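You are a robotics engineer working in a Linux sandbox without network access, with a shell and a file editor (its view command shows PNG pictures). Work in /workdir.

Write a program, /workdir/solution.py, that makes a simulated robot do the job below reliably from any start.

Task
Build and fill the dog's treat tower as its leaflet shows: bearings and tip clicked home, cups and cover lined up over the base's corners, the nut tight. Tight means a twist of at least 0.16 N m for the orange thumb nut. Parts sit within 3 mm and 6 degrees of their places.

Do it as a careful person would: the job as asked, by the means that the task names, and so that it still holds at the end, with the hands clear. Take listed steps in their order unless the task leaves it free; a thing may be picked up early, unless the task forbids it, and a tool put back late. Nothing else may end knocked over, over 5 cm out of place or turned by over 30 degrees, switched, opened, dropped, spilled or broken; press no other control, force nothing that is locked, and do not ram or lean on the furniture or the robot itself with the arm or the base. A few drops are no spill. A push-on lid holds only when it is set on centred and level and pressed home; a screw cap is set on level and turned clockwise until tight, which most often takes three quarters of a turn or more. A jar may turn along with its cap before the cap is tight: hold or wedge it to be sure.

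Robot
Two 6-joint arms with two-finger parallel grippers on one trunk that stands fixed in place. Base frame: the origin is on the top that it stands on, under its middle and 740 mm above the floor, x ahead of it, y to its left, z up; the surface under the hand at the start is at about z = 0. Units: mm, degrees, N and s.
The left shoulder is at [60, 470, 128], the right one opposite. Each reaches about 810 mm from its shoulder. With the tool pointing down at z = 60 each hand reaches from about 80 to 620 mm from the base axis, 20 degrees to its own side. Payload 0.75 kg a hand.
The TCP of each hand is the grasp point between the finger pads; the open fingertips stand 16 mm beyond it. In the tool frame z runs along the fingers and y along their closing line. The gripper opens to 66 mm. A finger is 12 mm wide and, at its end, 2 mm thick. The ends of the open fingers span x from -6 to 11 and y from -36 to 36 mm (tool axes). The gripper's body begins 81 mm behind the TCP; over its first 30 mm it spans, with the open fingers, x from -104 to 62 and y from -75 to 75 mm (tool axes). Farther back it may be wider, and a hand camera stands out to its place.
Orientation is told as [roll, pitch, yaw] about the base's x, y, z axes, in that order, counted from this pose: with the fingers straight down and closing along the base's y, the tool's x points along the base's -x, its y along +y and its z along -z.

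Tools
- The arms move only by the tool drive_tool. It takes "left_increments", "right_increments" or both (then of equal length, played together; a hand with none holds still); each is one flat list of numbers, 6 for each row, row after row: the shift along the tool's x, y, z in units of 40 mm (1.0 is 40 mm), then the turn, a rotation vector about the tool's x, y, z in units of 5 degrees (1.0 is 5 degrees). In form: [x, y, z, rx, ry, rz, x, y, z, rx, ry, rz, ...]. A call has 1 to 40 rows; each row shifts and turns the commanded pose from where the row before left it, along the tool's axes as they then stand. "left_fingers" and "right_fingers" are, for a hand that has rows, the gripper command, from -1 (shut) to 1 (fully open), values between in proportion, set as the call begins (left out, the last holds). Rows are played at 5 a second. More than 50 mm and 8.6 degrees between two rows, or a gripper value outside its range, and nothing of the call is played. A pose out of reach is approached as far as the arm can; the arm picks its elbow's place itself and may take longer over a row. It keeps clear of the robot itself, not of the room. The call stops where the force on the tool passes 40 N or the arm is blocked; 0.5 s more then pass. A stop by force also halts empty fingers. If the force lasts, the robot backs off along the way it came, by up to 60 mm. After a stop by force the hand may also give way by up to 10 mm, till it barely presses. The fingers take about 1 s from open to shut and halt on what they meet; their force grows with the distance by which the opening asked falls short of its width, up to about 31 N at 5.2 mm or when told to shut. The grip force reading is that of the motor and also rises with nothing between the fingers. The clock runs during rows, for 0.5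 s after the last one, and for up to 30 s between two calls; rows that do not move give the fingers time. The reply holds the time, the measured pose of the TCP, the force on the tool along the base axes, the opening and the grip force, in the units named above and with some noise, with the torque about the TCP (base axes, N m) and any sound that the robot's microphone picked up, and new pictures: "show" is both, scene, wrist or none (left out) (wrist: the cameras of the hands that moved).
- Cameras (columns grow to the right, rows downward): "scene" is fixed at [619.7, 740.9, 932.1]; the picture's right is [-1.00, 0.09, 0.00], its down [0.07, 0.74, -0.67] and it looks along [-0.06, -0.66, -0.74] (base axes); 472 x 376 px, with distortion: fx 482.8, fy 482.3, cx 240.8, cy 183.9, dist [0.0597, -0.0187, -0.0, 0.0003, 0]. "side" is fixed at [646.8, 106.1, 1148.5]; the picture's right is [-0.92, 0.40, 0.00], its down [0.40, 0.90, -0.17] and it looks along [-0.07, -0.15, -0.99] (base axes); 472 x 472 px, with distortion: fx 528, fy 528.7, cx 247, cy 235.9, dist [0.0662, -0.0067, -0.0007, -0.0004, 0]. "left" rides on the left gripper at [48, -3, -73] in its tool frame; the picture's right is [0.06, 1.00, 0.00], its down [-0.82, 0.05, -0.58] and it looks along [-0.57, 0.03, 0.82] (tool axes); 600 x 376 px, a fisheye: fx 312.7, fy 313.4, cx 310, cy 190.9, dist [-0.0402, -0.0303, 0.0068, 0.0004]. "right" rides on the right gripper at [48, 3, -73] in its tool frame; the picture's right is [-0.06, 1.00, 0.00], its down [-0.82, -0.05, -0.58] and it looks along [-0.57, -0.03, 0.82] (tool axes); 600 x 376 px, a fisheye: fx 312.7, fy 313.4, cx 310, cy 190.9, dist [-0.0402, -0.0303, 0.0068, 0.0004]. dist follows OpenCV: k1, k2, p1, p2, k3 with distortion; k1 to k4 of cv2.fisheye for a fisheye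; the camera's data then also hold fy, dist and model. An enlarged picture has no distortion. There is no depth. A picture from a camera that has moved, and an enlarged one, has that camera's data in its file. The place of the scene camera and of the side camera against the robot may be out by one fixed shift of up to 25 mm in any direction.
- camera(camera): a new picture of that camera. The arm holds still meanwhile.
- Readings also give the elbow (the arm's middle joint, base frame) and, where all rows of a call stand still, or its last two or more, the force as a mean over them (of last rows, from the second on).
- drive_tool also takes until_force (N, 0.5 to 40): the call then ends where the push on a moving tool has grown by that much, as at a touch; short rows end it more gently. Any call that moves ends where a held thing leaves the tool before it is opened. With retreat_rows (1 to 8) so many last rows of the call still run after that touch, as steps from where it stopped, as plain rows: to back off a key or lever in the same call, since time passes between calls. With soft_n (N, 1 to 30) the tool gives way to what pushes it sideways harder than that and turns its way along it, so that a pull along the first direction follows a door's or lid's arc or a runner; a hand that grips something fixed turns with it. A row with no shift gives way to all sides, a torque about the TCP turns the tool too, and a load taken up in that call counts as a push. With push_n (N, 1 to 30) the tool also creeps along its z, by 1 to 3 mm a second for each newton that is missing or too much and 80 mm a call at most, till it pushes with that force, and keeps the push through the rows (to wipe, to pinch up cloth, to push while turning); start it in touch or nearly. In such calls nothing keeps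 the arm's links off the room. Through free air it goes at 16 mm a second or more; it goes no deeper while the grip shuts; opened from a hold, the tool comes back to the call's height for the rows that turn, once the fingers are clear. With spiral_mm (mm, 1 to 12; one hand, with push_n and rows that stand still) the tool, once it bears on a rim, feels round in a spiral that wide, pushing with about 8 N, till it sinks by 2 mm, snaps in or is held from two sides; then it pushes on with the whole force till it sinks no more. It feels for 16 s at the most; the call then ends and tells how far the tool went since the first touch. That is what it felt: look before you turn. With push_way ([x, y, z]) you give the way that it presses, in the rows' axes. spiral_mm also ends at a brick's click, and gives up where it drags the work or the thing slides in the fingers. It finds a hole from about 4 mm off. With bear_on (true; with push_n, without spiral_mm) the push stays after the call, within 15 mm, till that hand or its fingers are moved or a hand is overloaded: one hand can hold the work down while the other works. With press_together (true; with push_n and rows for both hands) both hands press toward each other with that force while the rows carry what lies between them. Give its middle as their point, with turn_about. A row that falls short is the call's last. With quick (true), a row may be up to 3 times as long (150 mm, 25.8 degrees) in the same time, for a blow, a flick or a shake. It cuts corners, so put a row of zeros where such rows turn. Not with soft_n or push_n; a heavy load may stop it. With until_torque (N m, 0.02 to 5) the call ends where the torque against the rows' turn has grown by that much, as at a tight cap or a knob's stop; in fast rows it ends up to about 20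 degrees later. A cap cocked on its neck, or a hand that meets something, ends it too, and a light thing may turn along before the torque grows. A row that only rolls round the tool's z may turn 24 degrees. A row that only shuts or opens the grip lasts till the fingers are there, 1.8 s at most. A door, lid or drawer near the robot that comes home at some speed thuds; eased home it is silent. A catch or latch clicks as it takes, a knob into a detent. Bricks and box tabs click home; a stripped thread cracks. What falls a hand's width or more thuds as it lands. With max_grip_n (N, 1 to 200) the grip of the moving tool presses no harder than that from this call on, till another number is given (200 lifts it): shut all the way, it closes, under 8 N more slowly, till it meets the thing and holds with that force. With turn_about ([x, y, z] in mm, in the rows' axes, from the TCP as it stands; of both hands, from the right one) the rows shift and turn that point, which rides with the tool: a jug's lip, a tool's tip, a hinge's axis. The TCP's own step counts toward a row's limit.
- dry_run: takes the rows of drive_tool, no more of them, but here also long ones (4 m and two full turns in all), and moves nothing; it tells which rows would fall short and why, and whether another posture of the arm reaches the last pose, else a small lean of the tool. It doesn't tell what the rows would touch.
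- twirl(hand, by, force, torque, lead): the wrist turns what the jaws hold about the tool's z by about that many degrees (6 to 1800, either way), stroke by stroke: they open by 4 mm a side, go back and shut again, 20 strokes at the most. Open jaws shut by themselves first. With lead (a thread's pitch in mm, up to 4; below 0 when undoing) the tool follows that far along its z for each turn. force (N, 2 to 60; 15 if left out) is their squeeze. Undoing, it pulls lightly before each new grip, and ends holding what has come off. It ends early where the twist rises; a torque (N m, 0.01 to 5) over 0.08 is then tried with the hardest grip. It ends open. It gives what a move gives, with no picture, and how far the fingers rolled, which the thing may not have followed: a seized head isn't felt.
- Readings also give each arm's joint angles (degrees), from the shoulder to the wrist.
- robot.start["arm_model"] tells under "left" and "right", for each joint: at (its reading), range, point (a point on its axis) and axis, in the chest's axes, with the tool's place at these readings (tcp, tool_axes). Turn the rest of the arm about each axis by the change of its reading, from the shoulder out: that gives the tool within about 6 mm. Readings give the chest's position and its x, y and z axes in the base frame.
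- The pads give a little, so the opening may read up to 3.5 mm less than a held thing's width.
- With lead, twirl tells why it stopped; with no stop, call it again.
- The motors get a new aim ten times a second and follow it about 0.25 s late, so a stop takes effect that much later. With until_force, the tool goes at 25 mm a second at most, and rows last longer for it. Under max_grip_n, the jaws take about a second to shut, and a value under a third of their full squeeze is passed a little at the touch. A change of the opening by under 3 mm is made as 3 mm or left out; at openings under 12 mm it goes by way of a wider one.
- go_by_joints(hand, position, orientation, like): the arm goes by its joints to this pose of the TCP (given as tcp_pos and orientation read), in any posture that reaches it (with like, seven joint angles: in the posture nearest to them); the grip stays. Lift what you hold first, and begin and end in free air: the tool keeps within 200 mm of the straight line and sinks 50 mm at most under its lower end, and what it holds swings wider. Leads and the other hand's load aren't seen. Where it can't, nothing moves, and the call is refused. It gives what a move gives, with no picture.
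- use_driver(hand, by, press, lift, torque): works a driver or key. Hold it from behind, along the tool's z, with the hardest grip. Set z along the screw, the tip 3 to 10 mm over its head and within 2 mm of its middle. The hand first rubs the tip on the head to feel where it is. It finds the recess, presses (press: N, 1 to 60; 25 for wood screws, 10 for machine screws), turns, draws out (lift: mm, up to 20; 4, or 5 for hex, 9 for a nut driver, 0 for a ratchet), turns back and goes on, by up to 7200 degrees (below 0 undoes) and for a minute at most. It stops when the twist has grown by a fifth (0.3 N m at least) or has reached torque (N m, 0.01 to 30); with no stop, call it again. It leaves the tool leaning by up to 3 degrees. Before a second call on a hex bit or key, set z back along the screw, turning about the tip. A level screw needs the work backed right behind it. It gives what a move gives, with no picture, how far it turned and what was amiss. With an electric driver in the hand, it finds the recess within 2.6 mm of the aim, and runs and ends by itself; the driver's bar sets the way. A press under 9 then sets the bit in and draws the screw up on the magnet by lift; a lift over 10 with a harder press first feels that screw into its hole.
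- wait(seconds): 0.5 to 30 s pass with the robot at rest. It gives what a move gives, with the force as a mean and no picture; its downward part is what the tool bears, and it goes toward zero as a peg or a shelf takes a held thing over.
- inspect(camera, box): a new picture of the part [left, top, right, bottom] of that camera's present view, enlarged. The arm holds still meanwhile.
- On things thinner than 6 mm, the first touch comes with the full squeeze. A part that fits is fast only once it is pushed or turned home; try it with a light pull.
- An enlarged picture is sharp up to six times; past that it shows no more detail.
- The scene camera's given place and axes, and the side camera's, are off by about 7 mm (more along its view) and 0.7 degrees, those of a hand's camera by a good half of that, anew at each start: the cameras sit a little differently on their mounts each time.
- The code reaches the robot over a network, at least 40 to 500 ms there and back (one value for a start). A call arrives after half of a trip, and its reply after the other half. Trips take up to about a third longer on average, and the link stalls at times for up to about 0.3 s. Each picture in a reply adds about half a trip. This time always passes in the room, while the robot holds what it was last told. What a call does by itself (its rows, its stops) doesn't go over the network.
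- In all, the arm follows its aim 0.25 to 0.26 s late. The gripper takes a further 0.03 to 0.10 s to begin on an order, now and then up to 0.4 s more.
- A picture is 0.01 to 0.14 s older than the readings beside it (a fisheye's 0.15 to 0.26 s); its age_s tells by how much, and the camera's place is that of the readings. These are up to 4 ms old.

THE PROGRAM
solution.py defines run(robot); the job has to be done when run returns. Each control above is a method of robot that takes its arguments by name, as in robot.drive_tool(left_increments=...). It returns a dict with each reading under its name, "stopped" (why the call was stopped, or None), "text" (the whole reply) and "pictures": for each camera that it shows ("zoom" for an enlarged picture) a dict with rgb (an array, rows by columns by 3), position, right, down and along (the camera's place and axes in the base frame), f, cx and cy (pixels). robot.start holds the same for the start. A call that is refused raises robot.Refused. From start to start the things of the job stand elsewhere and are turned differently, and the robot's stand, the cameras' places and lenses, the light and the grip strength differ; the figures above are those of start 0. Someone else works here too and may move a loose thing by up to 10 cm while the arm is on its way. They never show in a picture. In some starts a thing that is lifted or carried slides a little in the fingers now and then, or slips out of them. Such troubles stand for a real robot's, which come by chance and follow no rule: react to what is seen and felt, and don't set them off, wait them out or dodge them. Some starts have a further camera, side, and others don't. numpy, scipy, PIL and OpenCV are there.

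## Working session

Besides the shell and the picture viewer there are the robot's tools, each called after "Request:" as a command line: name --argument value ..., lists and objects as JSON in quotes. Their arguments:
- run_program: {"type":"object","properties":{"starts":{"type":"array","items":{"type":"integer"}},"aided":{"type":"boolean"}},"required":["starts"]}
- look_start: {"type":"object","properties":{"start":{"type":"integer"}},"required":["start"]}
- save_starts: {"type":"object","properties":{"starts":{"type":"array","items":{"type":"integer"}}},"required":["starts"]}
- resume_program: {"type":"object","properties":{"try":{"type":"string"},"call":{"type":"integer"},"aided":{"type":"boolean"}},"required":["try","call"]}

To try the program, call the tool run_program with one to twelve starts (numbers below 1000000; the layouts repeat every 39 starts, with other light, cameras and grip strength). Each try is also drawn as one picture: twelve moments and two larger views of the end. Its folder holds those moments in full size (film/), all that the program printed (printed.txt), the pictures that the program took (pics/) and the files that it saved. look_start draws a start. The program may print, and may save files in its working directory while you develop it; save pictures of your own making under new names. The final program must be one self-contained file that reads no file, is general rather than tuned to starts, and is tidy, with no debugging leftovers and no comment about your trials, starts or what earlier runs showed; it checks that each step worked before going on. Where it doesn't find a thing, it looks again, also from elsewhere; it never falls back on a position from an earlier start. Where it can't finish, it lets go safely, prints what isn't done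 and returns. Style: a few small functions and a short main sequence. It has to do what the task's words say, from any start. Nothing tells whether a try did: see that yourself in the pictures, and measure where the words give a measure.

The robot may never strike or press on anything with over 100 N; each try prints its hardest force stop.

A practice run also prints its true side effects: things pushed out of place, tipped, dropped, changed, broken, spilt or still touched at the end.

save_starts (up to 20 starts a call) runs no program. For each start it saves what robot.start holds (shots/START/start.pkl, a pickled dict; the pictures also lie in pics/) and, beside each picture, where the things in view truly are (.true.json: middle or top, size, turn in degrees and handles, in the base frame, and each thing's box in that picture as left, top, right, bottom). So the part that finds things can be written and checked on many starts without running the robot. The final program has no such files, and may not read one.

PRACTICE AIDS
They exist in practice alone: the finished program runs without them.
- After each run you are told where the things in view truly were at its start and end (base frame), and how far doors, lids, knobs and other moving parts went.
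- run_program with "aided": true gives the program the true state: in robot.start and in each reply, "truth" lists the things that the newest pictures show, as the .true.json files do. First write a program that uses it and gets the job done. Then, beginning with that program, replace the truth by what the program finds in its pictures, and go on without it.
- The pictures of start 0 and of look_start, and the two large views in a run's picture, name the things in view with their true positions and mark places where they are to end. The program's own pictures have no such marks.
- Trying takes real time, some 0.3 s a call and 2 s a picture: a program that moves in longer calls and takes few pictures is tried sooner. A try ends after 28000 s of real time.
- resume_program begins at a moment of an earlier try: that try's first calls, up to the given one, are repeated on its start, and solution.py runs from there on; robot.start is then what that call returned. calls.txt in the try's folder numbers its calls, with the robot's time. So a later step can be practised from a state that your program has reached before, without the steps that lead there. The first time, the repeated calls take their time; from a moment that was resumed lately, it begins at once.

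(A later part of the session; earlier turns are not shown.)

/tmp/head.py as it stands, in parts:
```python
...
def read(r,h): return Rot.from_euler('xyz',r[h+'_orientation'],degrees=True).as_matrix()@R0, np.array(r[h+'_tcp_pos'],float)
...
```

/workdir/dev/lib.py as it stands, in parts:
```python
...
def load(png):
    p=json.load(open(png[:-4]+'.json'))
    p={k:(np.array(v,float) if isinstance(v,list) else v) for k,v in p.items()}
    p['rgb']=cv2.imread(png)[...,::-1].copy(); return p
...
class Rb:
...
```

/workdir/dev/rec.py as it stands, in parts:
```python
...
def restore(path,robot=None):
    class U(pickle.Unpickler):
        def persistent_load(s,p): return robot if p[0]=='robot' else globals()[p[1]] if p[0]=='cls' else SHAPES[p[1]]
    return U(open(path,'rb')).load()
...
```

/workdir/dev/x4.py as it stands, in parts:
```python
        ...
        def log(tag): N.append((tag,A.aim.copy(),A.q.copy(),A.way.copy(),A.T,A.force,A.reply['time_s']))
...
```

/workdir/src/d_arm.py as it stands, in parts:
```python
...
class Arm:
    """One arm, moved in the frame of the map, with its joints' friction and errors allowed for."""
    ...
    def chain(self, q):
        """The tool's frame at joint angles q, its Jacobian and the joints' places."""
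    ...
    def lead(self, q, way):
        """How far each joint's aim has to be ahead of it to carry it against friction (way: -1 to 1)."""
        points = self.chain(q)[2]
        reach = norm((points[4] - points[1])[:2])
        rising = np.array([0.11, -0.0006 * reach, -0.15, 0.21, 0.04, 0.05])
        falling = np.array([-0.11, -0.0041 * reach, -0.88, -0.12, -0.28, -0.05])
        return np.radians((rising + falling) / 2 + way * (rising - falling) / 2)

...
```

```bash
cd /workdir && cat src/c_parts.py
```

```text
# ---------------------------------------------------------------- the parts, each from the middle of its foot

BOARD = 9.0                 # the board's top
CUP = 48.0                  # from the rod to a cup's middle
KNOB = 55.0                 # from the rod to a knob of the cover
ROD = 112.0                 # from the base's foot to the rod's end
BASE_TOP, TIER_PITCH, SEAT, FLOOR = 12.0, 21.0, 14.0, 2.0


def tier_shape(colour):
    solids = thrice(drum(20.95, 0, 20, 0.5, (-CUP, 0)), block((-30, -10), (-8, 8), (0, 11.7))) + [drum(14.2, 0, 17.6, 0.5)]
    return Shape(colour, solids, [(rim, -1) for rim in thrice(ring(17.8, 20, (-CUP, 0)))])


SHAPES = {
    "base": Shape("blue", [np.vstack(thrice(drum(25.85, 0, BASE_TOP, 0.8, (-47.65, 0))))],
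                  hidden=lambda points: (points[:, 2] < 3) & (norm(points[:, :2], axis=1) < 64)),
    "rod": Shape("steel", [np.vstack([ring(3.95, 72), ring(3.95, ROD - 1), ring(3, ROD)])],
                 hidden=lambda points: points[:, 2] < 73),
    "cover": Shape("blue", thrice(drum(20.9, 0, 5.2, 0.5, (-CUP, 0)), drum(6.8, 2, 16.3, 1.5, (-KNOB, 0)),
                                  block((-30, -10), (-8.2, 8.2), (0, 4.6))) + [drum(14.2, 0, 10.5, 0.5)]),
    "bearing": Shape("red", [ring(9.43, 7)]),
    "nut": Shape("orange", [np.vstack([ring(14.9, 3.3), ring(14.9, 12.1), ring(14.57, 13.1)])],
                 [(ring(4, 13.1), -1), (ring(14.57, 13.1), 1)]),
    "tip": Shape("red", [np.vstack([drum(8.93, 0, 14.4, 0.3), ring(5.3, 18.7)])]),
    **{colour: tier_shape(colour) for colour in ("teal", "yellow", "pink")},
    **{colour: Shape(colour, [drum(11.1, 0, 13, 0.8)]) for colour in ("liver", "spinach", "oat")},
}
LOBED = ("base", "cover", "teal", "yellow", "pink")


def finger_shape(width):
    """The ends of both fingers, in the tool's frame."""
    return Shape("finger", [np.vstack([block((-1.25, 8.5), side * (width / 2 + np.array([0, 1.5])), [16]),
                                       block((-6.75, 15.55), side * (width / 2 + np.array([0, 13.2])), [-16])])
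                            for side in (-1, 1)], hidden=lambda points: points[:, 2] < -14)


class Part(Pose):
    def __init__(self, kind, T):
        super().__init__(T)
        self.kind, self.shape, self.score = kind, SHAPES[kind], 0.0

    @property
    def middle(self):
        return apply(self.T, self.shape.middle)


# ---------------------------------------------------------------- finding them

GRID = np.stack(np.meshgrid(np.arange(200, 850, 2.0), np.arange(-550, 550, 2.0), indexing="ij"), -1)


def candidates(view, kind, strip=(200, 850), known=()):
    """Parts of this kind that the view may show on the board, within a strip of x and apart from the known ones."""
    shape = SHAPES[kind]
    free = np.ones(view.size[::-1], np.float32)
    for part in known:
        free[cv2.dilate(silhouette(view, part.shape, part.T), np.ones((7, 7))) > 0] = 0
    pixels = view.project(np.dstack([GRID, np.full(GRID.shape[:2], BOARD + shape.middle[2])]))
    alike = (sample(view.likeness(shape.colour) * free, pixels) * view.holds(pixels)).astype(np.float32)
    blobs = cv2.GaussianBlur(alike, (0, 0), shape.radius / 4) - cv2.GaussianBlur(alike, (0, 0), shape.radius / 2)
    peaks = (blobs > 0.02) & (blobs == cv2.dilate(blobs, np.ones((int(shape.radius),) * 2)))
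    peaks &= (GRID[..., 0] > strip[0]) & (GRID[..., 0] < strip[1])
    found = []
    for place in GRID[peaks][np.argsort(-blobs[peaks])][:6]:
        part = Part(kind, frame((*place, BOARD)))
        part.score, part.T = best_match(view, kind, part.T, 0.7 * shape.radius, 60)
        if part.score > 0.15 and in_view(view, [part]):
            part.doubt = (3, 3, 0, 0, 0, 5) if kind in LOBED else (3, 3, 3, 0, 0, 0)
            part.score *= fit([(view, shape, part)], (3, 2, 1.5, 1))[0]
            part.doubt = FIXED
            found.append(part)
    return found


def best_match(view, kind, T, reach, swing):
    """The best score and frame for a part near T, at its height, and turned by up to swing degrees."""
    yaws = np.arange(-swing, swing + 1, 10) if kind in LOBED else [0]
    trials = (match(view, SHAPES[kind], T @ frame(axes=turn("z", yaw)), reach) for yaw in yaws)
    score, best = max(trials, key=lambda trial: trial[0])
    sight = apply(best, SHAPES[kind].middle) - view.T[:3, 3]
    return score, frame(best[:3, 3] + sight * (T[2, 3] - best[2, 3]) / sight[2], best[:3, :3])


def share_out(found, wanted):
    """Takes the best candidates, as many of each kind as are wanted and no two in one place."""
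    parts, wanted = [], list(wanted)
    for part in sorted(found, key=lambda part: -part.score):
        apart = all(norm(part.middle - other.middle) > 0.6 * max(part.shape.radius, other.shape.radius, 25) for other in parts)
        if part.score > 0.15 and part.kind in wanted and apart:
            wanted.remove(part.kind)
            parts.append(part)
    return parts


def in_view(view, parts):
    """The sights that a view offers of these parts."""
    return [(view, part.shape, part) for part in parts if view.holds(view.project(part.middle), 5)
            and view.T[2, 3] - part.middle[2] > 0.25 * norm(view.T[:3, 3] - part.middle)]
```

```bash
cd /workdir && cat src/d_arm.py
```

```text
# ---------------------------------------------------------------- arms

FINGERS_DOWN = np.diag([-1.0, 1.0, -1.0])
SIX = [0, 1, 3, 4, 5, 6]
TIP = 16.0                  # from the TCP to the fingers' ends
WRIST = 200.0               # from the wrist to the TCP
STRETCH = 592.0             # from the shoulder to the wrist, at the most
OPEN = 66.0
CLEAR = 185.0               # a height of the TCP at which what it carries clears the rod
# how large an arm's errors may be: its stand's pose in the map (6), its joints' zeros (6), their sag (3)
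ERRORS = np.r_[25, 25, 4, np.radians([0.3, 0.3, 1.5] + [1.5] * 6 + [1.0] * 3)]


def hand_axes(heading, lean):
    """The tool pointing down, then leant so that the fingers point toward heading. The jaws close level."""
    return turn("ZY", heading, -lean) @ FINGERS_DOWN


class Arm:
    """One arm, moved in the frame of the map, with its joints' friction and errors allowed for."""

    def __init__(self, robot, name):
        self.robot, self.name = robot, name
        model = robot.start["arm_model"][name]
        chest = np.array(robot.start["chest position"])
        self.side = 1 if name == "left" else -1
        self.zero, self.range = np.radians(model["at"])[SIX], np.radians(model["range"])[SIX]
        self.points, self.axes = np.array(model["point"])[SIX] + chest, np.array(model["axis"])[SIX]
        self.rest = frame(np.array(model["tcp"]) + chest, squared(model["tool_axes"]))
        self.errors = np.zeros(15)
        self.local = np.eye(4)      # what the newest look adds to the errors
        self.sightings = []
        self.note(robot.start)
        self.lens = View(robot.start["pictures"][name], None)
        self.mount = self.told_mount = inv(self.chain(self.q)[0]) @ camera_frame(self.lens.picture)
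        self.way = np.zeros(6)
        self.aim = self.q + self.lead(self.q, self.way)

    def chain(self, q):
        """The tool's frame at joint angles q, its Jacobian and the joints' places."""
        T, axes, points = np.eye(4), [], []
        for axis, point, angle in zip(self.axes, self.points, q - self.zero):
            axes.append(T[:3, :3] @ axis)
            points.append(T[:3, :3] @ point + T[:3, 3])
            R = cv2.Rodrigues(axis / norm(axis) * angle)[0]
            T = T @ frame(point - R @ point, R)
        T, axes, points = T @ self.rest, np.array(axes), np.array(points)
        return T, np.vstack([np.cross(axes, T[:3, 3] - points).T, axes.T]), points

    def modelled(self, q, errors):
        levers = self.chain(q)[1][2, [1, 2, 4]] / 500
        bent = q + errors[6:12]
        bent[[1, 2, 4]] += errors[12:] * levers
        return nudged(np.eye(4), errors[:6]) @ self.chain(bent)[0]

    def pose_at(self, q):
        return self.local @ self.modelled(q, self.errors)

    def find_fingers(self, views):
        """Finds the camera's place on the hand from the open fingers in its pictures."""
        mount, shape = Pose(self.told_mount, (4, 4, 4, 0.2, 0.2, 0.2)), finger_shape(OPEN)
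        fit([(View(view.picture, mount), shape, Pose(np.eye(4))) for view in views], (8, 6, 5, 4, 3, 2, 1, 0.7, 0.7))
        self.mount = mount.T

    def learn(self):
        """Fits the arm's errors to where its camera has been seen to be."""
        noise = np.r_[[0.7] * 3, np.radians([0.2] * 3)]

        def misses(x):
            return np.r_[x, np.ravel([gap(self.modelled(q, x * ERRORS), seen.T @ inv(self.mount)) / noise for q, seen in self.sightings])]

        result = least_squares(misses, self.errors / ERRORS, loss="soft_l1", f_scale=2)
        self.errors, self.local = result.x * ERRORS, np.eye(4)

    def tie(self, q, pose):
        """Puts a camera's pose where the arm's errors have it, and lets it move with them."""
        pose.T, pose.doubt, pose.sway = self.modelled(q, self.errors) @ self.mount, (0.5, 0.5, 0.5, 0.1, 0.1, 0.1), np.zeros((6, 30))
        for k, change in enumerate(np.diag(ERRORS) / 100):
            pose.sway[:, k + 15 * (self.side > 0)] = 100 * gap(pose.T, self.modelled(q, self.errors + change) @ self.mount)

    def solve(self, T, q, forward=None):
        """Joint angles near q that bring the tool to T, or None."""
        for _ in range(40):
            step = np.linalg.solve(self.chain(q)[1], gap((forward or self.pose_at)(q), T))
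            q = q + step * min(1, 0.25 / max(np.abs(step).max(), 1e-9))
            if np.abs(step).max() < 2e-5:
                return q if ((q > self.range[:, 0]) & (q < self.range[:, 1])).all() else None
        return None

    def note(self, reply):
        """Takes in a reply's readings. The tool's pose is told more finely than the joints."""
        name = self.name
        told = frame(reply[name + "_tcp_pos"], turn("xyz", *reply[name + "_orientation"]) @ FINGERS_DOWN)
        q = np.radians(reply[name + "_joint angles"])[SIX]
        T, jacobian, _ = self.chain(q)
        weight = np.r_[np.full(3, 1 / 0.08), np.full(3, 1 / np.radians(0.04))]
        rows = np.vstack([jacobian * weight[:, None], np.eye(6) / np.radians(0.05)])
        self.q = q + np.linalg.lstsq(rows, np.r_[gap(T, told) * weight, np.zeros(6)], rcond=None)[0]
        self.width, self.force = reply[name + "_width"], np.array(reply[name + "_force"])
        self.reply = reply

    @property
    def T(self):
        return self.pose_at(self.q)

    def lead(self, q, way):
        """How far each joint's aim has to be ahead of it to carry it against friction (way: -1 to 1)."""
        points = self.chain(q)[2]
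        reach = norm((points[4] - points[1])[:2])
        rising = np.array([0.11, -0.0006 * reach, -0.15, 0.21, 0.04, 0.05])
        falling = np.array([-0.11, -0.0041 * reach, -0.88, -0.12, -0.28, -0.05])
        return np.radians((rising + falling) / 2 + way * (rising - falling) / 2)

    def play(self, aims, still=1, **options):
        """Sends joint aims as rows of drive_tool."""
        rows, T = [], self.chain(self.aim)[0]
        for aim in aims:
            step = gap(T, self.chain(aim)[0])
            parts = int(max(norm(step[:3]) / 48, np.degrees(norm(step[3:])) / 8.3)) + 1
            for _ in range(parts):
                rows.append(np.r_[step[:3] @ T[:3, :3] / 40, np.degrees(step[3:] @ T[:3, :3]) / 5] / parts)
                T = nudged(T, step / parts)
        rows += [np.zeros(6)] * still
        self.aim = aims[-1] if len(aims) else self.aim
        for first in range(0, len(rows), 40):
            increments = {self.name + "_increments": np.ravel(rows[first:first + 40]).tolist()}
            self.note(self.robot.drive_tool(**increments, **options))
            if self.reply["stopped"]:
                self.way = np.zeros(6)
                self.aim = self.q + self.lead(self.q, self.way)
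                return False
        return True

    def track(self, goals, pace):
        """Joint angles along straight lines through the goals, pace mm to a row."""
        q, T, path = self.q, self.T, []
        for goal in goals:
            step = gap(T, goal)
            parts = int(max(norm(step[:3]), 250 * norm(step[3:])) / pace) + 1
            for _ in range(parts):
                T = nudged(T, step / parts)
                q = self.solve(T, q)
                if q is None:
                    raise Trouble(f"the {self.name} hand can't reach {np.round(T[:3, 3])}")
                path.append(q)
        return path

    def move(self, *goals, pace=25, free=True, **options):
        """Moves through the goals. In free air, what is left over tells where the aim really is."""
        path, aims, last, begin = self.track(goals, pace), [], self.q, self.q
        for q in path:
            way = np.where(np.abs(q - last) > np.radians(0.015), np.sign(q - last), self.way)
            if (way != self.way)[:3].any():
                aims.append(last + self.lead(last, 0.85 * way + 0.15 * self.way))
            aims.append(q + self.lead(q, way))
            self.way, last = way, q
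        done = self.play(aims, **options)
        if done and free:
            self.aim = self.aim + 0.5 * (self.q - last) * (np.abs(last - begin) > np.radians(1))
        return done

    def heading_to(self, place):
        x, y = (place - self.points[0])[:2]
        return np.degrees(np.arctan2(y, x))

    def reaches(self, T):
        """Whether the tool gets to T with the elbow still a little bent."""
        wrist = apply(inv(nudged(np.eye(4), self.errors[:6])) @ T, (0, 0, -WRIST))
        return norm(wrist - self.points[1]) < STRETCH

    def facing(self, target, swing, lean, distance, above=0.3):
        """The tool's frame that has the target that far from the camera, a little above its picture's middle."""
        for lean in range(lean, 50):
            axes = hand_axes(self.heading_to(target) + swing, lean)
            T = frame(target - axes @ apply(self.mount, distance * np.array([0, -np.sin(above), np.cos(above)])), axes)
            if self.reaches(T):
                break
        return T

    def raised(self, T):
        """T brought up to a height that clears everything, and in as far as the arm needs."""
        T, inward = lifted(T, max(0, CLEAR - T[2, 3])), turn("z", self.heading_to(T[:3, 3])) @ (-2, 0, 0)
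        for _ in range(100):
            T = T if self.reaches(T) else frame(T[:3, 3] + inward, T[:3, :3])
        return T

    def travel(self, goal, **options):
        return self.move(self.raised(self.T), self.raised(goal), goal, pace=35, **options)

    def park(self):
        self.travel(frame((340, 400 * self.side, 240), hand_axes(-10 * self.side, 10)))

    def settle(self, goal, within=0.7, tries=6):
        """Small moves until the tool is at the goal. Returns how far off it stays."""
        target = self.track([goal], 1e3)[-1]
        for _ in range(tries):
            if self.off(goal) < within:
                break
            miss = target - self.q
            way = np.where(np.abs(miss) > np.radians(0.02), np.sign(miss), self.way)
            aim = np.where(way == self.way, self.aim + miss, target + self.lead(target, 0.9 * way))
            self.way = way
            self.play([aim])
        return self.off(goal)

    def off(self, goal):
        """How far the fingertips are from where the goal has them, in mm."""
        return norm(apply(self.T, (0, 0, TIP)) - apply(goal, (0, 0, TIP)))

    def fingers(self, width, force=200, still=3):
        options = {self.name + "_fingers": float(np.clip(width / 33 - 1, -1, 1)), "max_grip_n": force}
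        self.play([], still, **options)
        return self.width
```

```bash
cd /workdir && cat src/e_bench.py; cat dev/rec.py dev/build.py dev/lib.py
```

```text
# ---------------------------------------------------------------- the bench: both arms, the cameras and a map of the parts

SMALL = ["nut", "tip"] + 3 * ["bearing", "liver", "spinach", "oat"]


def outline_of(parts, margin=0.0):
    """Points that enclose some parts."""
    points = np.vstack([apply(part.T, np.vstack(part.shape.solids)) for part in parts])
    return np.vstack([points + margin * step for step in (*np.eye(3), *-np.eye(3))])


class Bench:
    def __init__(self, robot):
        self.robot = robot
        self.arms = self.left, self.right = Arm(robot, "left"), Arm(robot, "right")
        picture = robot.start["pictures"]["scene"]
        self.scene = View(picture, Pose(camera_frame(picture)))
        self.loose, self.tower = [], []

    def picture(self, camera, view, points=None):
        """A new picture from the camera that the view stands for, enlarged to some points if these are given."""
        if points is None:
            return View(self.robot.camera(camera=camera)["pictures"][camera], view.pose)
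        pixels = view.project(points)
        low, high = np.clip(pixels.min(0), 0, view.size - 24), np.clip(pixels.max(0), 24, view.size)
        box = np.r_[np.minimum(low, high - 24), high].round().astype(int).tolist()
        return View(self.robot.inspect(camera=camera, box=box)["pictures"]["zoom"], view.pose)

    def scene_view(self, points=None):
        return self.picture("scene", self.scene, points)

    def hand_view(self, arm, points=None):
        arm.lens.pose = Pose(arm.T @ arm.mount)
        return self.picture(arm.name, arm.lens, points)

    def survey(self):
        """Maps the large parts, and with them the scene camera and both arms."""
        for arm in self.arms:
            arm.park()
        whole = self.scene_view()
        parts = share_out([part for kind in LOBED for part in candidates(whole, kind)], LOBED)
        if len(parts) < len(LOBED):
            raise Trouble("not all of the large parts are to be seen")
        self.base = next(part for part in parts if part.kind == "base")
        self.loose, self.tower = [part for part in parts if part is not self.base], [self.base]
        views = [self.scene_view(outline_of([part], 20)) for part in parts]
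        self.adjust(views, parts, (8, 6, 4, 3, 2, 1.5, 1))
        for arm in self.arms:
            views += self.tour(arm, parts)
        for _ in range(2):
            for arm in self.arms:
                for q, pose in arm.sightings:
                    arm.tie(q, pose)
            self.adjust(views, parts, (4, 3, 2, 1.5, 1, 1))
            for arm in self.arms:
                arm.learn()
        spread = outline_of(parts)[:, 0]
        self.strip = (spread.min() - 30, spread.max() + 40)

    def adjust(self, views, parts, reaches):
        """Fits the parts' places and the cameras' poses to all views at once."""
        self.scene.pose.doubt = (15, 15, 15, 1, 1, 1)
        for part in parts:
            part.doubt = (8, 8, 0, 0, 0, 8)
        fit([sight for view in views for sight in in_view(view, parts)], reaches)
        for pose in parts + [self.scene.pose]:
            pose.doubt = FIXED

    def tour(self, arm, parts):
        """Looks at the parts from several sides to learn the arm's errors. Returns the views."""
        stops = [(self.base, 0, 22, 270), (self.base, 42, 38, 225), (self.base, -42, 38, 225), (self.base, 0, 32, 220)]
        stops += [(part, 0, 12, 220) for part in parts if part.middle[1] * arm.side > 100]
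        views = []
        for part, swing, lean, distance in stops:
            arm.travel(arm.facing(part.middle, swing, lean, distance), still=3)
            view = self.hand_view(arm)
            view.pose.T = nudged(view.pose.T, gap(match(view, part.shape, part.T, 20 if views else 70)[1], part.T))
            view.pose.doubt = (15, 15, 15, 4, 4, 4)
            if fit([(view, part.shape, part)], (10, 7, 5, 3, 2))[0] > 0.4:
                fit(in_view(view, parts), (7, 5, 3, 2, 1.5, 1))
                views.append(view)
                arm.sightings.append((arm.q, view.pose))
                arm.find_fingers(views)
                arm.learn()
        arm.park()
        if len(views) < 2:
            raise Trouble(f"the {arm.name} hand's camera doesn't find the base")
        return views

    def search(self, arm, wanted):
        """Looks over the arm's half of the board for small parts."""
        views = []
        for y in (110, 270):
            area = block(self.strip, arm.side * (y + np.array([-110, 110])), (0, 30))
            views.append(self.scene_view(area))
        for y in (110, 270):
            for x in (self.strip[0] + 90, self.strip[1] - 100):
                arm.travel(arm.facing(np.array([x, arm.side * y, BOARD]), 0, 8, 260), still=3)
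                views.append(self.hand_view(arm))
        arm.park()
        return share_out([part for view in views for kind in set(wanted) for part in candidates(view, kind, self.strip, self.tower + self.loose)], wanted)
import pickle,time,os
np.set_printoptions(precision=2,suppress=True,linewidth=170)
class Rec:
    """dev: records every call"""
    def __init__(s,robot): s.r=robot; s.start=robot.start; s.Refused=robot.Refused; s.log=[('start',{},robot.start)]; s.first=0; s.notes=[]
    def __getattr__(s,n):
        f=getattr(s.r,n)
        def g(**k):
            r=f(**k); s.log.append((n,k,r)); return r
        return g
    def save(s): pickle.dump(s.log,open('log.pkl','wb')); checkpoint(s.notes,'notes')
    @property
    def n(s): return s.first+len(s.log)-1
def checkpoint(B,name):
    class P(pickle.Pickler):
        def persistent_id(s,o):
            if isinstance(o,Rec) or type(o).__name__=='Replay': return ('robot',0)
            if isinstance(o,type) and globals().get(o.__name__) is o and o.__module__==Rec.__module__: return ('cls',o.__name__)
            if isinstance(o,Shape):
                k=[k for k,v in SHAPES.items() if v is o]; return ('shape',k[0] if k else 'rod')
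    with open(f'{name}.pkl','wb') as f: P(f).dump(B)
def restore(path,robot=None):
    class U(pickle.Unpickler):
        def persistent_load(s,p): return robot if p[0]=='robot' else globals()[p[1]] if p[0]=='cls' else SHAPES[p[1]]
    return U(open(path,'rb')).load()
def mark(B,name):
    B.calls=B.robot.n; checkpoint(B,'state_'+name); print('#',name,'call',B.calls)
def begin(robot,state=None):
    robot=Rec(robot)
    if state:
        B=restore(f'/workdir/runs/{state}.pkl',robot); robot.first=B.calls; return B
    return Bench(robot)
import sys,glob
# build.py main.py  -> solution.py = src/[a-y]_*.py + main
s=''.join(open(f).read() for f in sorted(glob.glob('/workdir/src/[a-y]_*.py')))+''.join(open(f).read() for f in sys.argv[1:])
open('/workdir/solution.py','w').write(s); compile(s,'s','exec')
import sys,glob,pickle,json,os
for _f in sorted(glob.glob('/workdir/src/[a-y]_*.py')): exec(compile(open(_f).read(),_f,'exec'))
np.set_printoptions(precision=2,suppress=True,linewidth=170)
def load(png):
    p=json.load(open(png[:-4]+'.json'))
    p={k:(np.array(v,float) if isinstance(v,list) else v) for k,v in p.items()}
    p['rgb']=cv2.imread(png)[...,::-1].copy(); return p
def overlay(view,items,txt='',sc=1):
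    im=cv2.resize(np.clip(view.rgb[...,::-1],0,255).astype(np.uint8),None,fx=sc,fy=sc,interpolation=cv2.INTER_CUBIC)
    for shape,T in items:
        P,n,k=edge_points(view,shape,T)
        for u,kk in zip((view.project(apply(T,P))+0.5)*sc-0.5,k): cv2.circle(im,tuple(np.round(u*16).astype(int)),16,(255,0,255) if kk else (0,255,0),-1,cv2.LINE_AA,4)
    cv2.putText(im,txt,(4,14),0,0.5,(0,0,255),1); return im
def sheet(ims,cols,out='/tmp/a.png',sc=1):
    ims=[cv2.resize(i,None,fx=sc,fy=sc,interpolation=cv2.INTER_AREA) for i in ims]
    H=max(i.shape[0] for i in ims);W=max(i.shape[1] for i in ims)
    ims=[cv2.copyMakeBorder(i,0,H-i.shape[0],0,W-i.shape[1],0) for i in ims]
    while len(ims)%cols: ims.append(ims[0]*0)
    cv2.imwrite(out,np.vstack([np.hstack(ims[k:k+cols]) for k in range(0,len(ims),cols)]))
def world(s=0):
    o=np.array([-50,-50,0.]) if s%39 in (22,33,36) else np.zeros(3)
    B=[('teal',(613,-170,9)),('pink',(613,-315,9)),('yellow',(467,-315,9)),('cover',(467,-170,9)),('base',(505,-10,9)),('nut',(615,105,9)),('tip',(550,105,9))]+[('bearing',(430,y,15)) for y in (180,240,300)]
    for i,y in enumerate((195,255,315)):
        for j,x in enumerate((515,570,625)): B.append((('oat','spinach','liver')[(i+j)%3],(x,y,10.5)))
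    return [(n,frame(o+p)) for n,p in B]
class Rb:
    def __init__(self,s): self.start=pickle.load(open(f'/workdir/shots/{s}/start.pkl','rb'))
class Replay:
    """returns recorded pictures in order; moves teleport to the readings before the next picture"""
    Refused=RuntimeError
    def __init__(s,run):
        s.log=pickle.load(open(f'/workdir/runs/{run}/log.pkl','rb')); s.start=last=s.log[0][2]; s.pics=[]; s.i=0
        for n,k,r in s.log[1:]:
            if n in ('camera','inspect'): s.pics.append((r,last))
            elif 'left_tcp_pos' in r: last=r
        s.pics.append((None,last))
    def drive_tool(s,**k): return {**s.pics[s.i][1],'stopped':None}
    go_by_joints=wait=drive_tool
    def camera(s,**k): s.i+=1; return s.pics[s.i-1][0]
    inspect=camera
exec(open('/workdir/dev/rec.py').read())
```

```bash
cd /workdir && cat dev/x3.py dev/x4.py; ls runs/013_start4 runs/014_start4; cat runs/014_start4/printed.txt | head -80
```

```text
def run(robot):
    B=begin(robot); N=B.robot.notes
    try:
        B.survey(); B.loose+=B.search(B.left,SMALL); mark(B,'survey')
        A=B.left; rod=B.base.T[:3,3]
        def at(p,h,lean): ax=hand_axes(h,lean); return frame(np.array(p)-ax@(5,0,16),ax)
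        def log(tag): N.append((tag,A.aim.copy(),A.q.copy(),A.way.copy(),A.T,A.force,A.reply['left_torque']))
        h=A.heading_to(rod); A.fingers(0,still=5)
        A.travel(at(rod+(0,0,150),h,30),still=3)
        T=A.chain(A.aim)[0]; A.note(B.robot.go_by_joints(hand='left',position=T[:3,3].tolist(),orientation=Rotation.from_matrix(T[:3,:3]@FINGERS_DOWN).as_euler('xyz',degrees=True).tolist())); log('sync')
        for k in range(3): A.play([],2); log('still')
        for j in (0,4,3,1,2):
            for sg in (1,-1):
                A.way=A.way.copy(); A.way[j]=sg; a=A.aim.copy(); a[j]=A.q[j]+A.lead(A.q,A.way)[j]-sg*np.radians(0.1); A.play([a]); log(('j',j,sg))
                for k in range(5): a=A.aim.copy(); a[j]+=sg*np.radians(0.06); A.play([a]); log(('j',j,sg))
        p=rod+(15,30,12)
        A.move(at(p+(0,0,130),h,30),at(p+(0,0,8),h,30),pace=15); log('above')
        for d in (6,4,3,2,1,0,-1,-2,-3,-5): A.move(at(p+(0,0,d),h,30),free=False); log(('touch',d))
        T0=A.chain(A.aim)[0]; q=A.aim
        for d in ((0,0,-10),(0,0,-20),(0,0,-35),(0,0,-50),(5,-5,-50),(-5,5,-50),(-5,-5,-50),(5,5,-50),(0,0,-50),(0,0,-25),(0,0,0)):
            q=A.solve(frame(T0[:3,3]+d,T0[:3,:3]),q,lambda q:A.chain(q)[0]); ok=A.play([(A.aim+q)/2,q],3); log(('press',d)); print(d,A.force,A.T[:3,3]-rod,ok)
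            if not ok: break
        A.move(at(p+(0,0,95),h,30)); d=turn('z',h+90)@(1,0,0)
        A.move(at(rod+(0,0,100)+d*14,h,30),pace=10)
        for s in (9,5,1,-3):
            A.move(at(rod+(0,0,100)+d*s,h,30),pace=3,free=False); log(('side',s)); print(s,(apply(A.T,(5,0,16))-rod)@d,A.force); B.scene_view(outline_of([B.base],10).tolist()+[rod+(0,0,130)])
        A.move(at(rod+(0,0,100)+d*20,h,30),pace=5); A.park()
    finally: B.robot.save()
def run(robot):
    B=begin(robot,'013_start4/state_survey'); N=B.robot.notes
    try:
        A=B.left; rod=B.base.T[:3,3]
        def at(p,h,lean): ax=hand_axes(h,lean); return frame(np.array(p)-ax@(5,0,16),ax)
        def log(tag): N.append((tag,A.aim.copy(),A.q.copy(),A.way.copy(),A.T,A.force,A.reply['time_s']))
        def joints(a):
            A.aim=a; T=A.chain(a)[0]; A.note(B.robot.go_by_joints(hand='left',position=T[:3,3].tolist(),orientation=Rotation.from_matrix(T[:3,:3]@FINGERS_DOWN).as_euler('xyz',degrees=True).tolist()))
        h=A.heading_to(rod)
        A.travel(at(rod+(0,0,140),h,38),still=3); joints(A.aim); log('sync')
        for k in range(8): A.note(B.robot.drive_tool(left_increments=[0,0,0.0005*(-1)**k,0,0,0]+[0]*6)); log('tiny')
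        for k in range(4): A.note(B.robot.drive_tool(left_increments=[0,0,0,0.001,0,0]+[0]*6)); log('tinyrot')
        for k in range(4): A.note(B.robot.drive_tool(left_increments=[0]*12)); log('zero')
        for k in range(3): joints(A.aim); log('same')
        for j in (0,4,2):
            for sg in (1,-1):
                A.way=A.way.copy(); A.way[j]=sg; a=A.aim.copy(); a[j]=A.q[j]+A.lead(A.q,A.way)[j]-sg*np.radians(0.1); joints(a); log(('j',j,sg))
                for k in range(4): a=A.aim.copy(); a[j]+=sg*np.radians(0.06); joints(a); log(('j',j,sg))
    finally: B.robot.save()
runs/013_start4:
calls.txt
film
film.png
log.pkl
notes.pkl
pics
printed.txt
solution.py
state_survey.pkl

runs/014_start4:
calls.txt
film
film.png
log.pkl
notes.pkl
printed.txt
solution.py
```

View /workdir/start0/pics/000_scene.png

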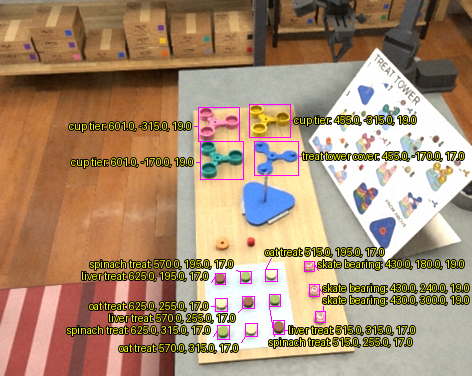

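```bash
cd /workdir && cat > /tmp/q.py <<'E'
exec(open('dev/lib.py').read())
np.set_printoptions(precision=2,suppress=True,linewidth=200)
N=restore('runs/014_start4/notes.pkl')
A=Arm(Rb(4),'left')
for tag,aim,q,way,T,F,t in N:
    Ta=A.chain(aim)[0]; Tq=A.chain(q)[0]
    print(str(tag).ljust(14),np.degrees(aim),np.degrees(q),Ta[:3,3],Tq[:3,3],round(t,1))
E
python3 /tmp/q.py
```

```text
sync           [46.81 35.89 56.38  2.29 48.49 -4.37] [46.72 36.32 57.03  2.09 48.33 -4.05] [500.79  -8.34 169.78] [501.09  -6.41 160.5 ] 97.4
tiny           [46.81 35.89 56.38  2.29 48.49 -4.37] [46.72 36.35 57.03  2.09 48.33 -4.05] [500.79  -8.34 169.78] [501.03  -6.45 160.1 ] 98.5
tiny           [46.81 35.89 56.38  2.29 48.49 -4.37] [46.71 36.37 57.02  2.09 48.32 -4.06] [500.79  -8.34 169.78] [501.21  -6.43 160.  ] 99.5
tiny           [46.81 35.89 56.38  2.29 48.49 -4.37] [46.72 36.39 57.01  2.09 48.3  -4.05] [500.79  -8.34 169.78] [501.2   -6.52 159.8 ] 100.5
tiny           [46.81 35.89 56.38  2.29 48.49 -4.37] [46.72 36.4  57.03  2.09 48.3  -4.05] [500.79  -8.34 169.78] [501.12  -6.54 159.61] 101.6
tiny           [46.81 35.89 56.38  2.29 48.49 -4.37] [46.72 36.41 57.02  2.09 48.34 -4.05] [500.79  -8.34 169.78] [501.09  -6.5  159.49] 102.6
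tiny           [46.81 35.89 56.38  2.29 48.49 -4.37] [46.74 36.42 57.02  2.09 48.33 -4.04] [500.79  -8.34 169.78] [501.   -6.6 159.3] 103.7
tiny           [46.81 35.89 56.38  2.29 48.49 -4.37] [46.74 36.42 57.04  2.09 48.33 -4.04] [500.79  -8.34 169.78] [500.91  -6.61 159.21] 104.7
tiny           [46.81 35.89 56.38  2.29 48.49 -4.37] [46.74 36.44 57.05  2.09 48.32 -4.04] [500.79  -8.34 169.78] [500.91  -6.62 159.01] 105.7
tinyrot        [46.81 35.89 56.38  2.29 48.49 -4.37] [46.74 36.45 57.03  2.09 48.33 -4.04] [500.79  -8.34 169.78] [500.94  -6.64 158.9 ] 106.8
tinyrot        [46.81 35.89 56.38  2.29 48.49 -4.37] [46.75 36.43 57.09  2.08 48.34 -4.04] [500.79  -8.34 169.78] [500.77  -6.51 158.72] 107.8
tinyrot        [46.81 35.89 56.38  2.29 48.49 -4.37] [46.75 36.44 57.09  2.08 48.34 -4.04] [500.79  -8.34 169.78] [500.77  -6.51 158.62] 108.9
tinyrot        [46.81 35.89 56.38  2.29 48.49 -4.37] [46.75 36.46 57.08  2.08 48.37 -4.04] [500.79  -8.34 169.78] [500.74  -6.48 158.4 ] 109.9
zero           [46.81 35.89 56.38  2.29 48.49 -4.37] [46.75 36.44 57.13  2.08 48.34 -4.03] [500.79  -8.34 169.78] [500.63  -6.46 158.3 ] 110.9
zero           [46.81 35.89 56.38  2.29 48.49 -4.37] [46.76 36.45 57.13  2.08 48.33 -4.03] [500.79  -8.34 169.78] [500.62  -6.55 158.2 ] 112.0
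zero           [46.81 35.89 56.38  2.29 48.49 -4.37] [46.76 36.48 57.11  2.08 48.31 -4.03] [500.79  -8.34 169.78] [500.7   -6.63 158.  ] 113.0
zero           [46.81 35.89 56.38  2.29 48.49 -4.37] [46.77 36.48 57.13  2.08 48.31 -4.03] [500.79  -8.34 169.78] [500.62  -6.64 157.91] 114.1
same           [46.81 35.89 56.38  2.29 48.49 -4.37] [46.77 36.49 57.13  2.08 48.3  -4.03] [500.79  -8.34 169.78] [500.62  -6.64 157.81] 114.9
same           [46.81 35.89 56.38  2.29 48.49 -4.37] [46.77 36.5  57.14  2.08 48.3  -4.03] [500.79  -8.34 169.78] [500.62  -6.64 157.72] 115.8
same           [46.81 35.89 56.38  2.29 48.49 -4.37] [46.77 36.51 57.13  2.08 48.29 -4.03] [500.79  -8.34 169.78] [500.61  -6.73 157.62] 116.6
('j', 0, 1)    [46.78 35.89 56.38  2.29 48.49 -4.37] [46.77 36.51 57.13  2.08 48.29 -4.03] [501.01  -8.14 169.78] [500.61  -6.73 157.62] 117.5
('j', 0, 1)    [46.84 35.89 56.38  2.29 48.49 -4.37] [46.78 36.52 57.12  2.08 48.3  -4.02] [500.51  -8.6  169.78] [500.55  -6.76 157.51] 118.3
('j', 0, 1)    [46.9  35.89 56.38  2.29 48.49 -4.37] [46.78 36.53 57.11  2.08 48.3  -4.02] [500.01  -9.06 169.78] [500.54  -6.85 157.5 ] 119.2
('j', 0, 1)    [46.96 35.89 56.38  2.29 48.49 -4.37] [46.82 36.59 56.9   2.39 48.71 -4.43] [499.51  -9.52 169.78] [499.3   -7.4  157.59] 120.0
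('j', 0, 1)    [47.02 35.89 56.38  2.29 48.49 -4.37] [46.82 36.59 56.82  2.47 48.81 -4.41] [499.    -9.98 169.78] [499.12  -7.51 157.9 ] 120.8
('j', 0, -1)   [46.81 35.89 56.38  2.29 48.49 -4.37] [46.83 36.6  56.82  2.59 48.81 -4.63] [500.78  -8.35 169.78] [498.81  -7.81 157.9 ] 121.7
('j', 0, -1)   [46.75 35.89 56.38  2.29 48.49 -4.37] [46.81 36.6  56.81  2.66 48.81 -4.71] [501.28  -7.89 169.78] [498.91  -7.8  157.9 ] 122.6
('j', 0, -1)   [46.69 35.89 56.38  2.29 48.49 -4.37] [46.78 36.6  56.79  2.03 48.8  -4.31] [501.78  -7.43 169.78] [500.38  -6.51 158.  ] 123.4
('j', 0, -1)   [46.63 35.89 56.38  2.29 48.49 -4.37] [46.78 36.6  56.81  1.91 48.73 -4.22] [502.28  -6.97 169.78] [500.68  -6.4  157.99] 124.3
('j', 0, -1)   [46.57 35.89 56.38  2.29 48.49 -4.37] [46.78 36.62 56.8   1.91 48.73 -4.23] [502.78  -6.5  169.78] [500.77  -6.4  157.89] 125.1
('j', 4, 1)    [46.57 35.89 56.38  2.29 48.67 -4.37] [46.76 36.62 56.8   2.03 48.82 -4.32] [502.43  -6.16 169.38] [500.46  -6.3  157.59] 126.0
('j', 4, 1)    [46.57 35.89 56.38  2.29 48.73 -4.37] [46.71 36.61 56.82  2.2  48.99 -4.4 ] [502.31  -6.05 169.25] [500.22  -5.81 157.31] 126.8
('j', 4, 1)    [46.57 35.89 56.38  2.29 48.79 -4.37] [46.71 36.61 56.82  2.2  48.99 -4.4 ] [502.2   -5.94 169.12] [500.22  -5.82 157.22] 127.7
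('j', 4, 1)    [46.57 35.89 56.38  2.29 48.85 -4.37] [46.7  36.64 56.8   2.2  48.99 -4.41] [502.08  -5.82 168.99] [500.33  -5.83 157.1 ] 128.5
('j', 4, 1)    [46.57 35.89 56.38  2.29 48.91 -4.37] [46.7  36.65 56.8   2.2  48.99 -4.41] [501.97  -5.71 168.86] [500.33  -5.83 157.  ] 129.3
('j', 4, -1)   [46.57 35.89 56.38  2.29 48.81 -4.37] [46.7  36.65 56.8   2.2  48.99 -4.41] [502.16  -5.89 169.07] [500.33  -5.83 157.  ] 130.2
('j', 4, -1)   [46.57 35.89 56.38  2.29 48.75 -4.37] [46.7  36.64 56.82  2.2  48.99 -4.41] [502.27  -6.01 169.2 ] [500.34  -5.75 156.91] 131.1
('j', 4, -1)   [46.57 35.89 56.38  2.29 48.69 -4.37] [46.69 36.66 56.81  2.2  48.98 -4.41] [502.39  -6.12 169.34] [500.43  -5.74 156.81] 131.9
('j', 4, -1)   [46.57 35.89 56.38  2.29 48.63 -4.37] [46.69 36.66 56.83  2.2  48.98 -4.42] [502.5   -6.24 169.47] [500.44  -5.66 156.72] 132.9
('j', 4, -1)   [46.57 35.89 56.38  2.29 48.57 -4.37] [46.69 36.66 56.83  2.2  48.98 -4.42] [502.62  -6.35 169.6 ] [500.44  -5.66 156.62] 133.8
('j', 2, 1)    [46.57 35.89 56.58  2.29 48.57 -4.37] [46.68 36.67 56.83  2.19 49.02 -4.42] [502.22  -5.93 168.14] [500.42  -5.54 156.5 ] 134.7
('j', 2, 1)    [46.57 35.89 56.64  2.29 48.57 -4.37] [46.67 36.67 56.85  2.19 48.96 -4.42] [502.1   -5.8  167.69] [500.53  -5.55 156.39] 135.5
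('j', 2, 1)    [46.57 35.89 56.7   2.29 48.57 -4.37] [46.69 36.68 57.01  2.22 48.71 -4.47] [501.98  -5.68 167.25] [500.52  -5.82 155.7 ] 136.3
('j', 2, 1)    [46.57 35.89 56.76  2.29 48.57 -4.37] [46.69 36.69 57.06  2.22 48.7  -4.47] [501.86  -5.55 166.8 ] [500.45  -5.75 155.22] 137.2
('j', 2, 1)    [46.57 35.89 56.82  2.29 48.57 -4.37] [46.68 36.69 57.34  2.22 48.5  -4.48] [501.74  -5.42 166.36] [500.33  -5.43 153.61] 138.0
('j', 2, -1)   [46.57 35.89 56.56  2.29 48.57 -4.37] [46.67 36.7  57.32  2.21 48.6  -4.48] [502.28  -5.99 168.33] [500.22  -5.22 153.41] 138.9
('j', 2, -1)   [46.57 35.89 56.5   2.29 48.57 -4.37] [46.69 36.71 56.93  2.22 48.89 -4.46] [502.4   -6.12 168.78] [500.33  -5.72 155.52] 139.7
('j', 2, -1)   [46.57 35.89 56.44  2.29 48.57 -4.37] [46.69 36.71 56.91  2.22 48.89 -4.47] [502.52  -6.24 169.23] [500.41  -5.7  155.71] 140.5
('j', 2, -1)   [46.57 35.89 56.38  2.29 48.57 -4.37] [46.69 36.7  56.91  2.22 48.9  -4.47] [502.64  -6.37 169.67] [500.41  -5.7  155.8 ] 141.4
('j', 2, -1)   [46.57 35.89 56.32  2.29 48.57 -4.37] [46.65 36.73 56.48  2.22 49.23 -4.48] [502.76  -6.5  170.12] [500.94  -5.75 157.92] 142.5
```

```bash
cd /workdir && cat > /tmp/q.py <<'E'
exec(open('dev/lib.py').read())
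np.set_printoptions(precision=2,suppress=True,linewidth=200)
N=restore('runs/013_start4/notes.pkl')
A=Arm(Rb(4),'left')
for tag,aim,q,way,T,F,t in N:
    if tag[0]=='j': continue
    print(str(tag).ljust(26),np.degrees(aim-q-A.lead(q,way)),way,T[:3,3],F)
L=pickle.load(open('runs/013_start4/log.pkl','rb'))
for n,k,r in L:
    if r.get('stopped'): print(r['text'][:900])
E
python3 /tmp/q.py
```

```text
sync                       [-0.09 -0.43  0.95  0.14 -0.27 -0.24] [ 1.  1. -1.  1. -1. -1.] [488.07 -21.16 177.59] [0.  0.8 0.4]
still                      [-0.09 -0.42  0.88  0.14 -0.23 -0.23] [ 1.  1. -1.  1. -1. -1.] [488.06 -21.15 177.29] [-0.3  1.4 -0.4]
still                      [-0.08 -0.41  0.87  0.14 -0.24 -0.23] [ 1.  1. -1.  1. -1. -1.] [488.07 -21.07 177.39] [-0.1  1.3  0.5]
still                      [-0.09 -0.42  0.85  0.14 -0.24 -0.23] [ 1.  1. -1.  1. -1. -1.] [487.99 -21.09 177.11] [-0.6  0.1  0.6]
above                      [-0.01  0.04 -0.03  0.04 -0.01 -0.07] [-1.  1.  1.  1. -1. -1.] [502.4   11.79  45.74] [ 0.8 -0.3  2.2]
('touch', 6)               [ 0.02 -0.09  0.05  0.02  0.01 -0.06] [-1.  1.  1.  1. -1. -1.] [502.81  11.74  42.64] [-0.4 -0.8  1.3]
('touch', 4)               [ 0.03 -0.1   0.06  0.03  0.1  -0.07] [ 1.  1.  1.  1. -1. -1.] [503.12  11.59  40.82] [-1.1  1.5  3.8]
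('touch', 3)               [-0.06  0.03  0.    0.23  0.15 -0.29] [ 1. -1.  1.  1. -1. -1.] [502.82  11.19  40.93] [ 4.9 -4.4 -1.3]
('touch', 2)               [-0.01  0.05  0.01 -0.24  0.16  0.01] [-1.  1.  1.  1. -1. -1.] [502.58  10.71  40.34] [-2.6  2.6  6. ]
('touch', 1)               [-0.    0.13  0.01 -0.26  0.16  0.1 ] [-1.  1.  1. -1.  1. -1.] [502.66  10.61  40.24] [-1.6  1.2 10.9]
('touch', 0)               [ 0.    0.23  0.01 -0.25  0.14  0.09] [-1.  1.  1. -1.  1.  1.] [502.74  10.61  40.24] [-1.5  2.1 10.2]
('touch', -1)              [-0.    0.32  0.   -0.24  0.14  0.12] [-1.  1.  1. -1.  1.  1.] [502.85  10.53  40.23] [-1.7  1.9  9.5]
('touch', -2)              [-0.    0.38  0.06 -0.23  0.11  0.11] [-1.  1.  1. -1.  1.  1.] [503.05  10.32  40.24] [-2.5  2.7  9.4]
('touch', -3)              [-0.    0.45  0.12 -0.22 -0.02  0.09] [-1.  1.  1. -1. -1.  1.] [503.05  10.32  40.24] [-6.9  6.1  9.2]
('touch', -5)              [-0.01  0.61  0.2  -0.22 -0.11  0.07] [-1.  1.  1. -1. -1.  1.] [503.23  10.04  40.32] [-2.5  2.8 10.5]
('press', (0, 0, -10))     [ 0.04  1.29  0.55 -0.24 -0.13  0.14] [-1.  1.  1. -1. -1.  1.] [505.55   8.48  40.27] [-6.1  5.6 16.7]
('press', (0, 0, -20))     [ 0.04  2.    0.83 -0.35 -0.16  0.17] [-1.  1.  1. -1. -1.  1.] [507.2    6.46  40.14] [-8.   8.1 23.2]
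('press', (0, 0, -35))     [ 0.01  3.16  1.05 -0.15  0.07 -0.01] [-1.  1.  1. -1. -1.  1.] [510.39   3.66  40.16] [-12.6  12.6  30.2]
('press', (0, 0, -50))     [ 0.  0. -0.  0.  0.  0.] [0. 0. 0. 0. 0. 0.] [513.64   2.2   40.44] [-0.3 -0.1  0.4]
('side', 9)                [ 0.13 -0.06 -0.21  0.09  0.26 -0.04] [ 1. -1.  1. -1. -1.  1.] [495.69 -11.37 123.67] [ 6.6 -6.1 -0.4]
('side', 5)                [ 0.33 -0.05  0.61  0.12 -0.51 -0.08] [ 1. -1. -1. -1.  1.  1.] [494.48 -12.59 128.08] [ 3.6 -3.3 -0.8]
('side', 1)                [ 0.66  0.36 -0.29  0.13  0.45 -0.01] [ 1. -1.  1. -1. -1.  1.] [494.4  -12.66 128.27] [ 7.5 -5.2  2.1]
('side', -3)               [ 0.95  0.02  0.48  0.35 -0.18  0.14] [ 1.  1. -1. -1.  1.  1.] [494.53 -13.04 128.6 ] [-3.2  5.8  1.4]
time_s: 189.0
left_tcp_pos: [529.4, 13.7, 40.2]
left_orientation: [1.2, -36.0, -50.4]
left_force: [-0.3, -0.1, 0.4]
left_torque: [0.02, -0.09, 0.04]
left_width: 0.1
left_grip_force: 0.1
left_joint angles: [43.3, 44.8, 0.0, 64.0, 5.2, 35.4, -10.1]
left_elbow: [244.9, 296.2, 298.9]
right_tcp_pos: [352.5, -392.0, 241.1]
right_orientation: [-2.0, -8.9, 10.5]
right_force: [-0.4, -0.6, 0.4]
right_torque: [-0.01, -0.01, 0.0]
right_width: 66.0
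right_grip_force: 0.1
right_joint angles: [17.0, -16.3, 0.0, 105.2, -3.0, 82.6, 6.7]
right_elbow: [34.0, -478.2, 433.1]
left joints allow a turn about the tool's z of: [160.0, -180.0]
chest position: [0.1, -0.1, 128.1]
chest axes: [[1.0, -0.0001, 0.0], [0.0001, 1.0, 0.0], [0.0, 0.0, 1.0]]
stops so far: 1, the hardest at 44 N
stopped in row 3 (left hand): the force on the tool passed its limit at 44 N (the readings are from after the stop); the commanded po
```

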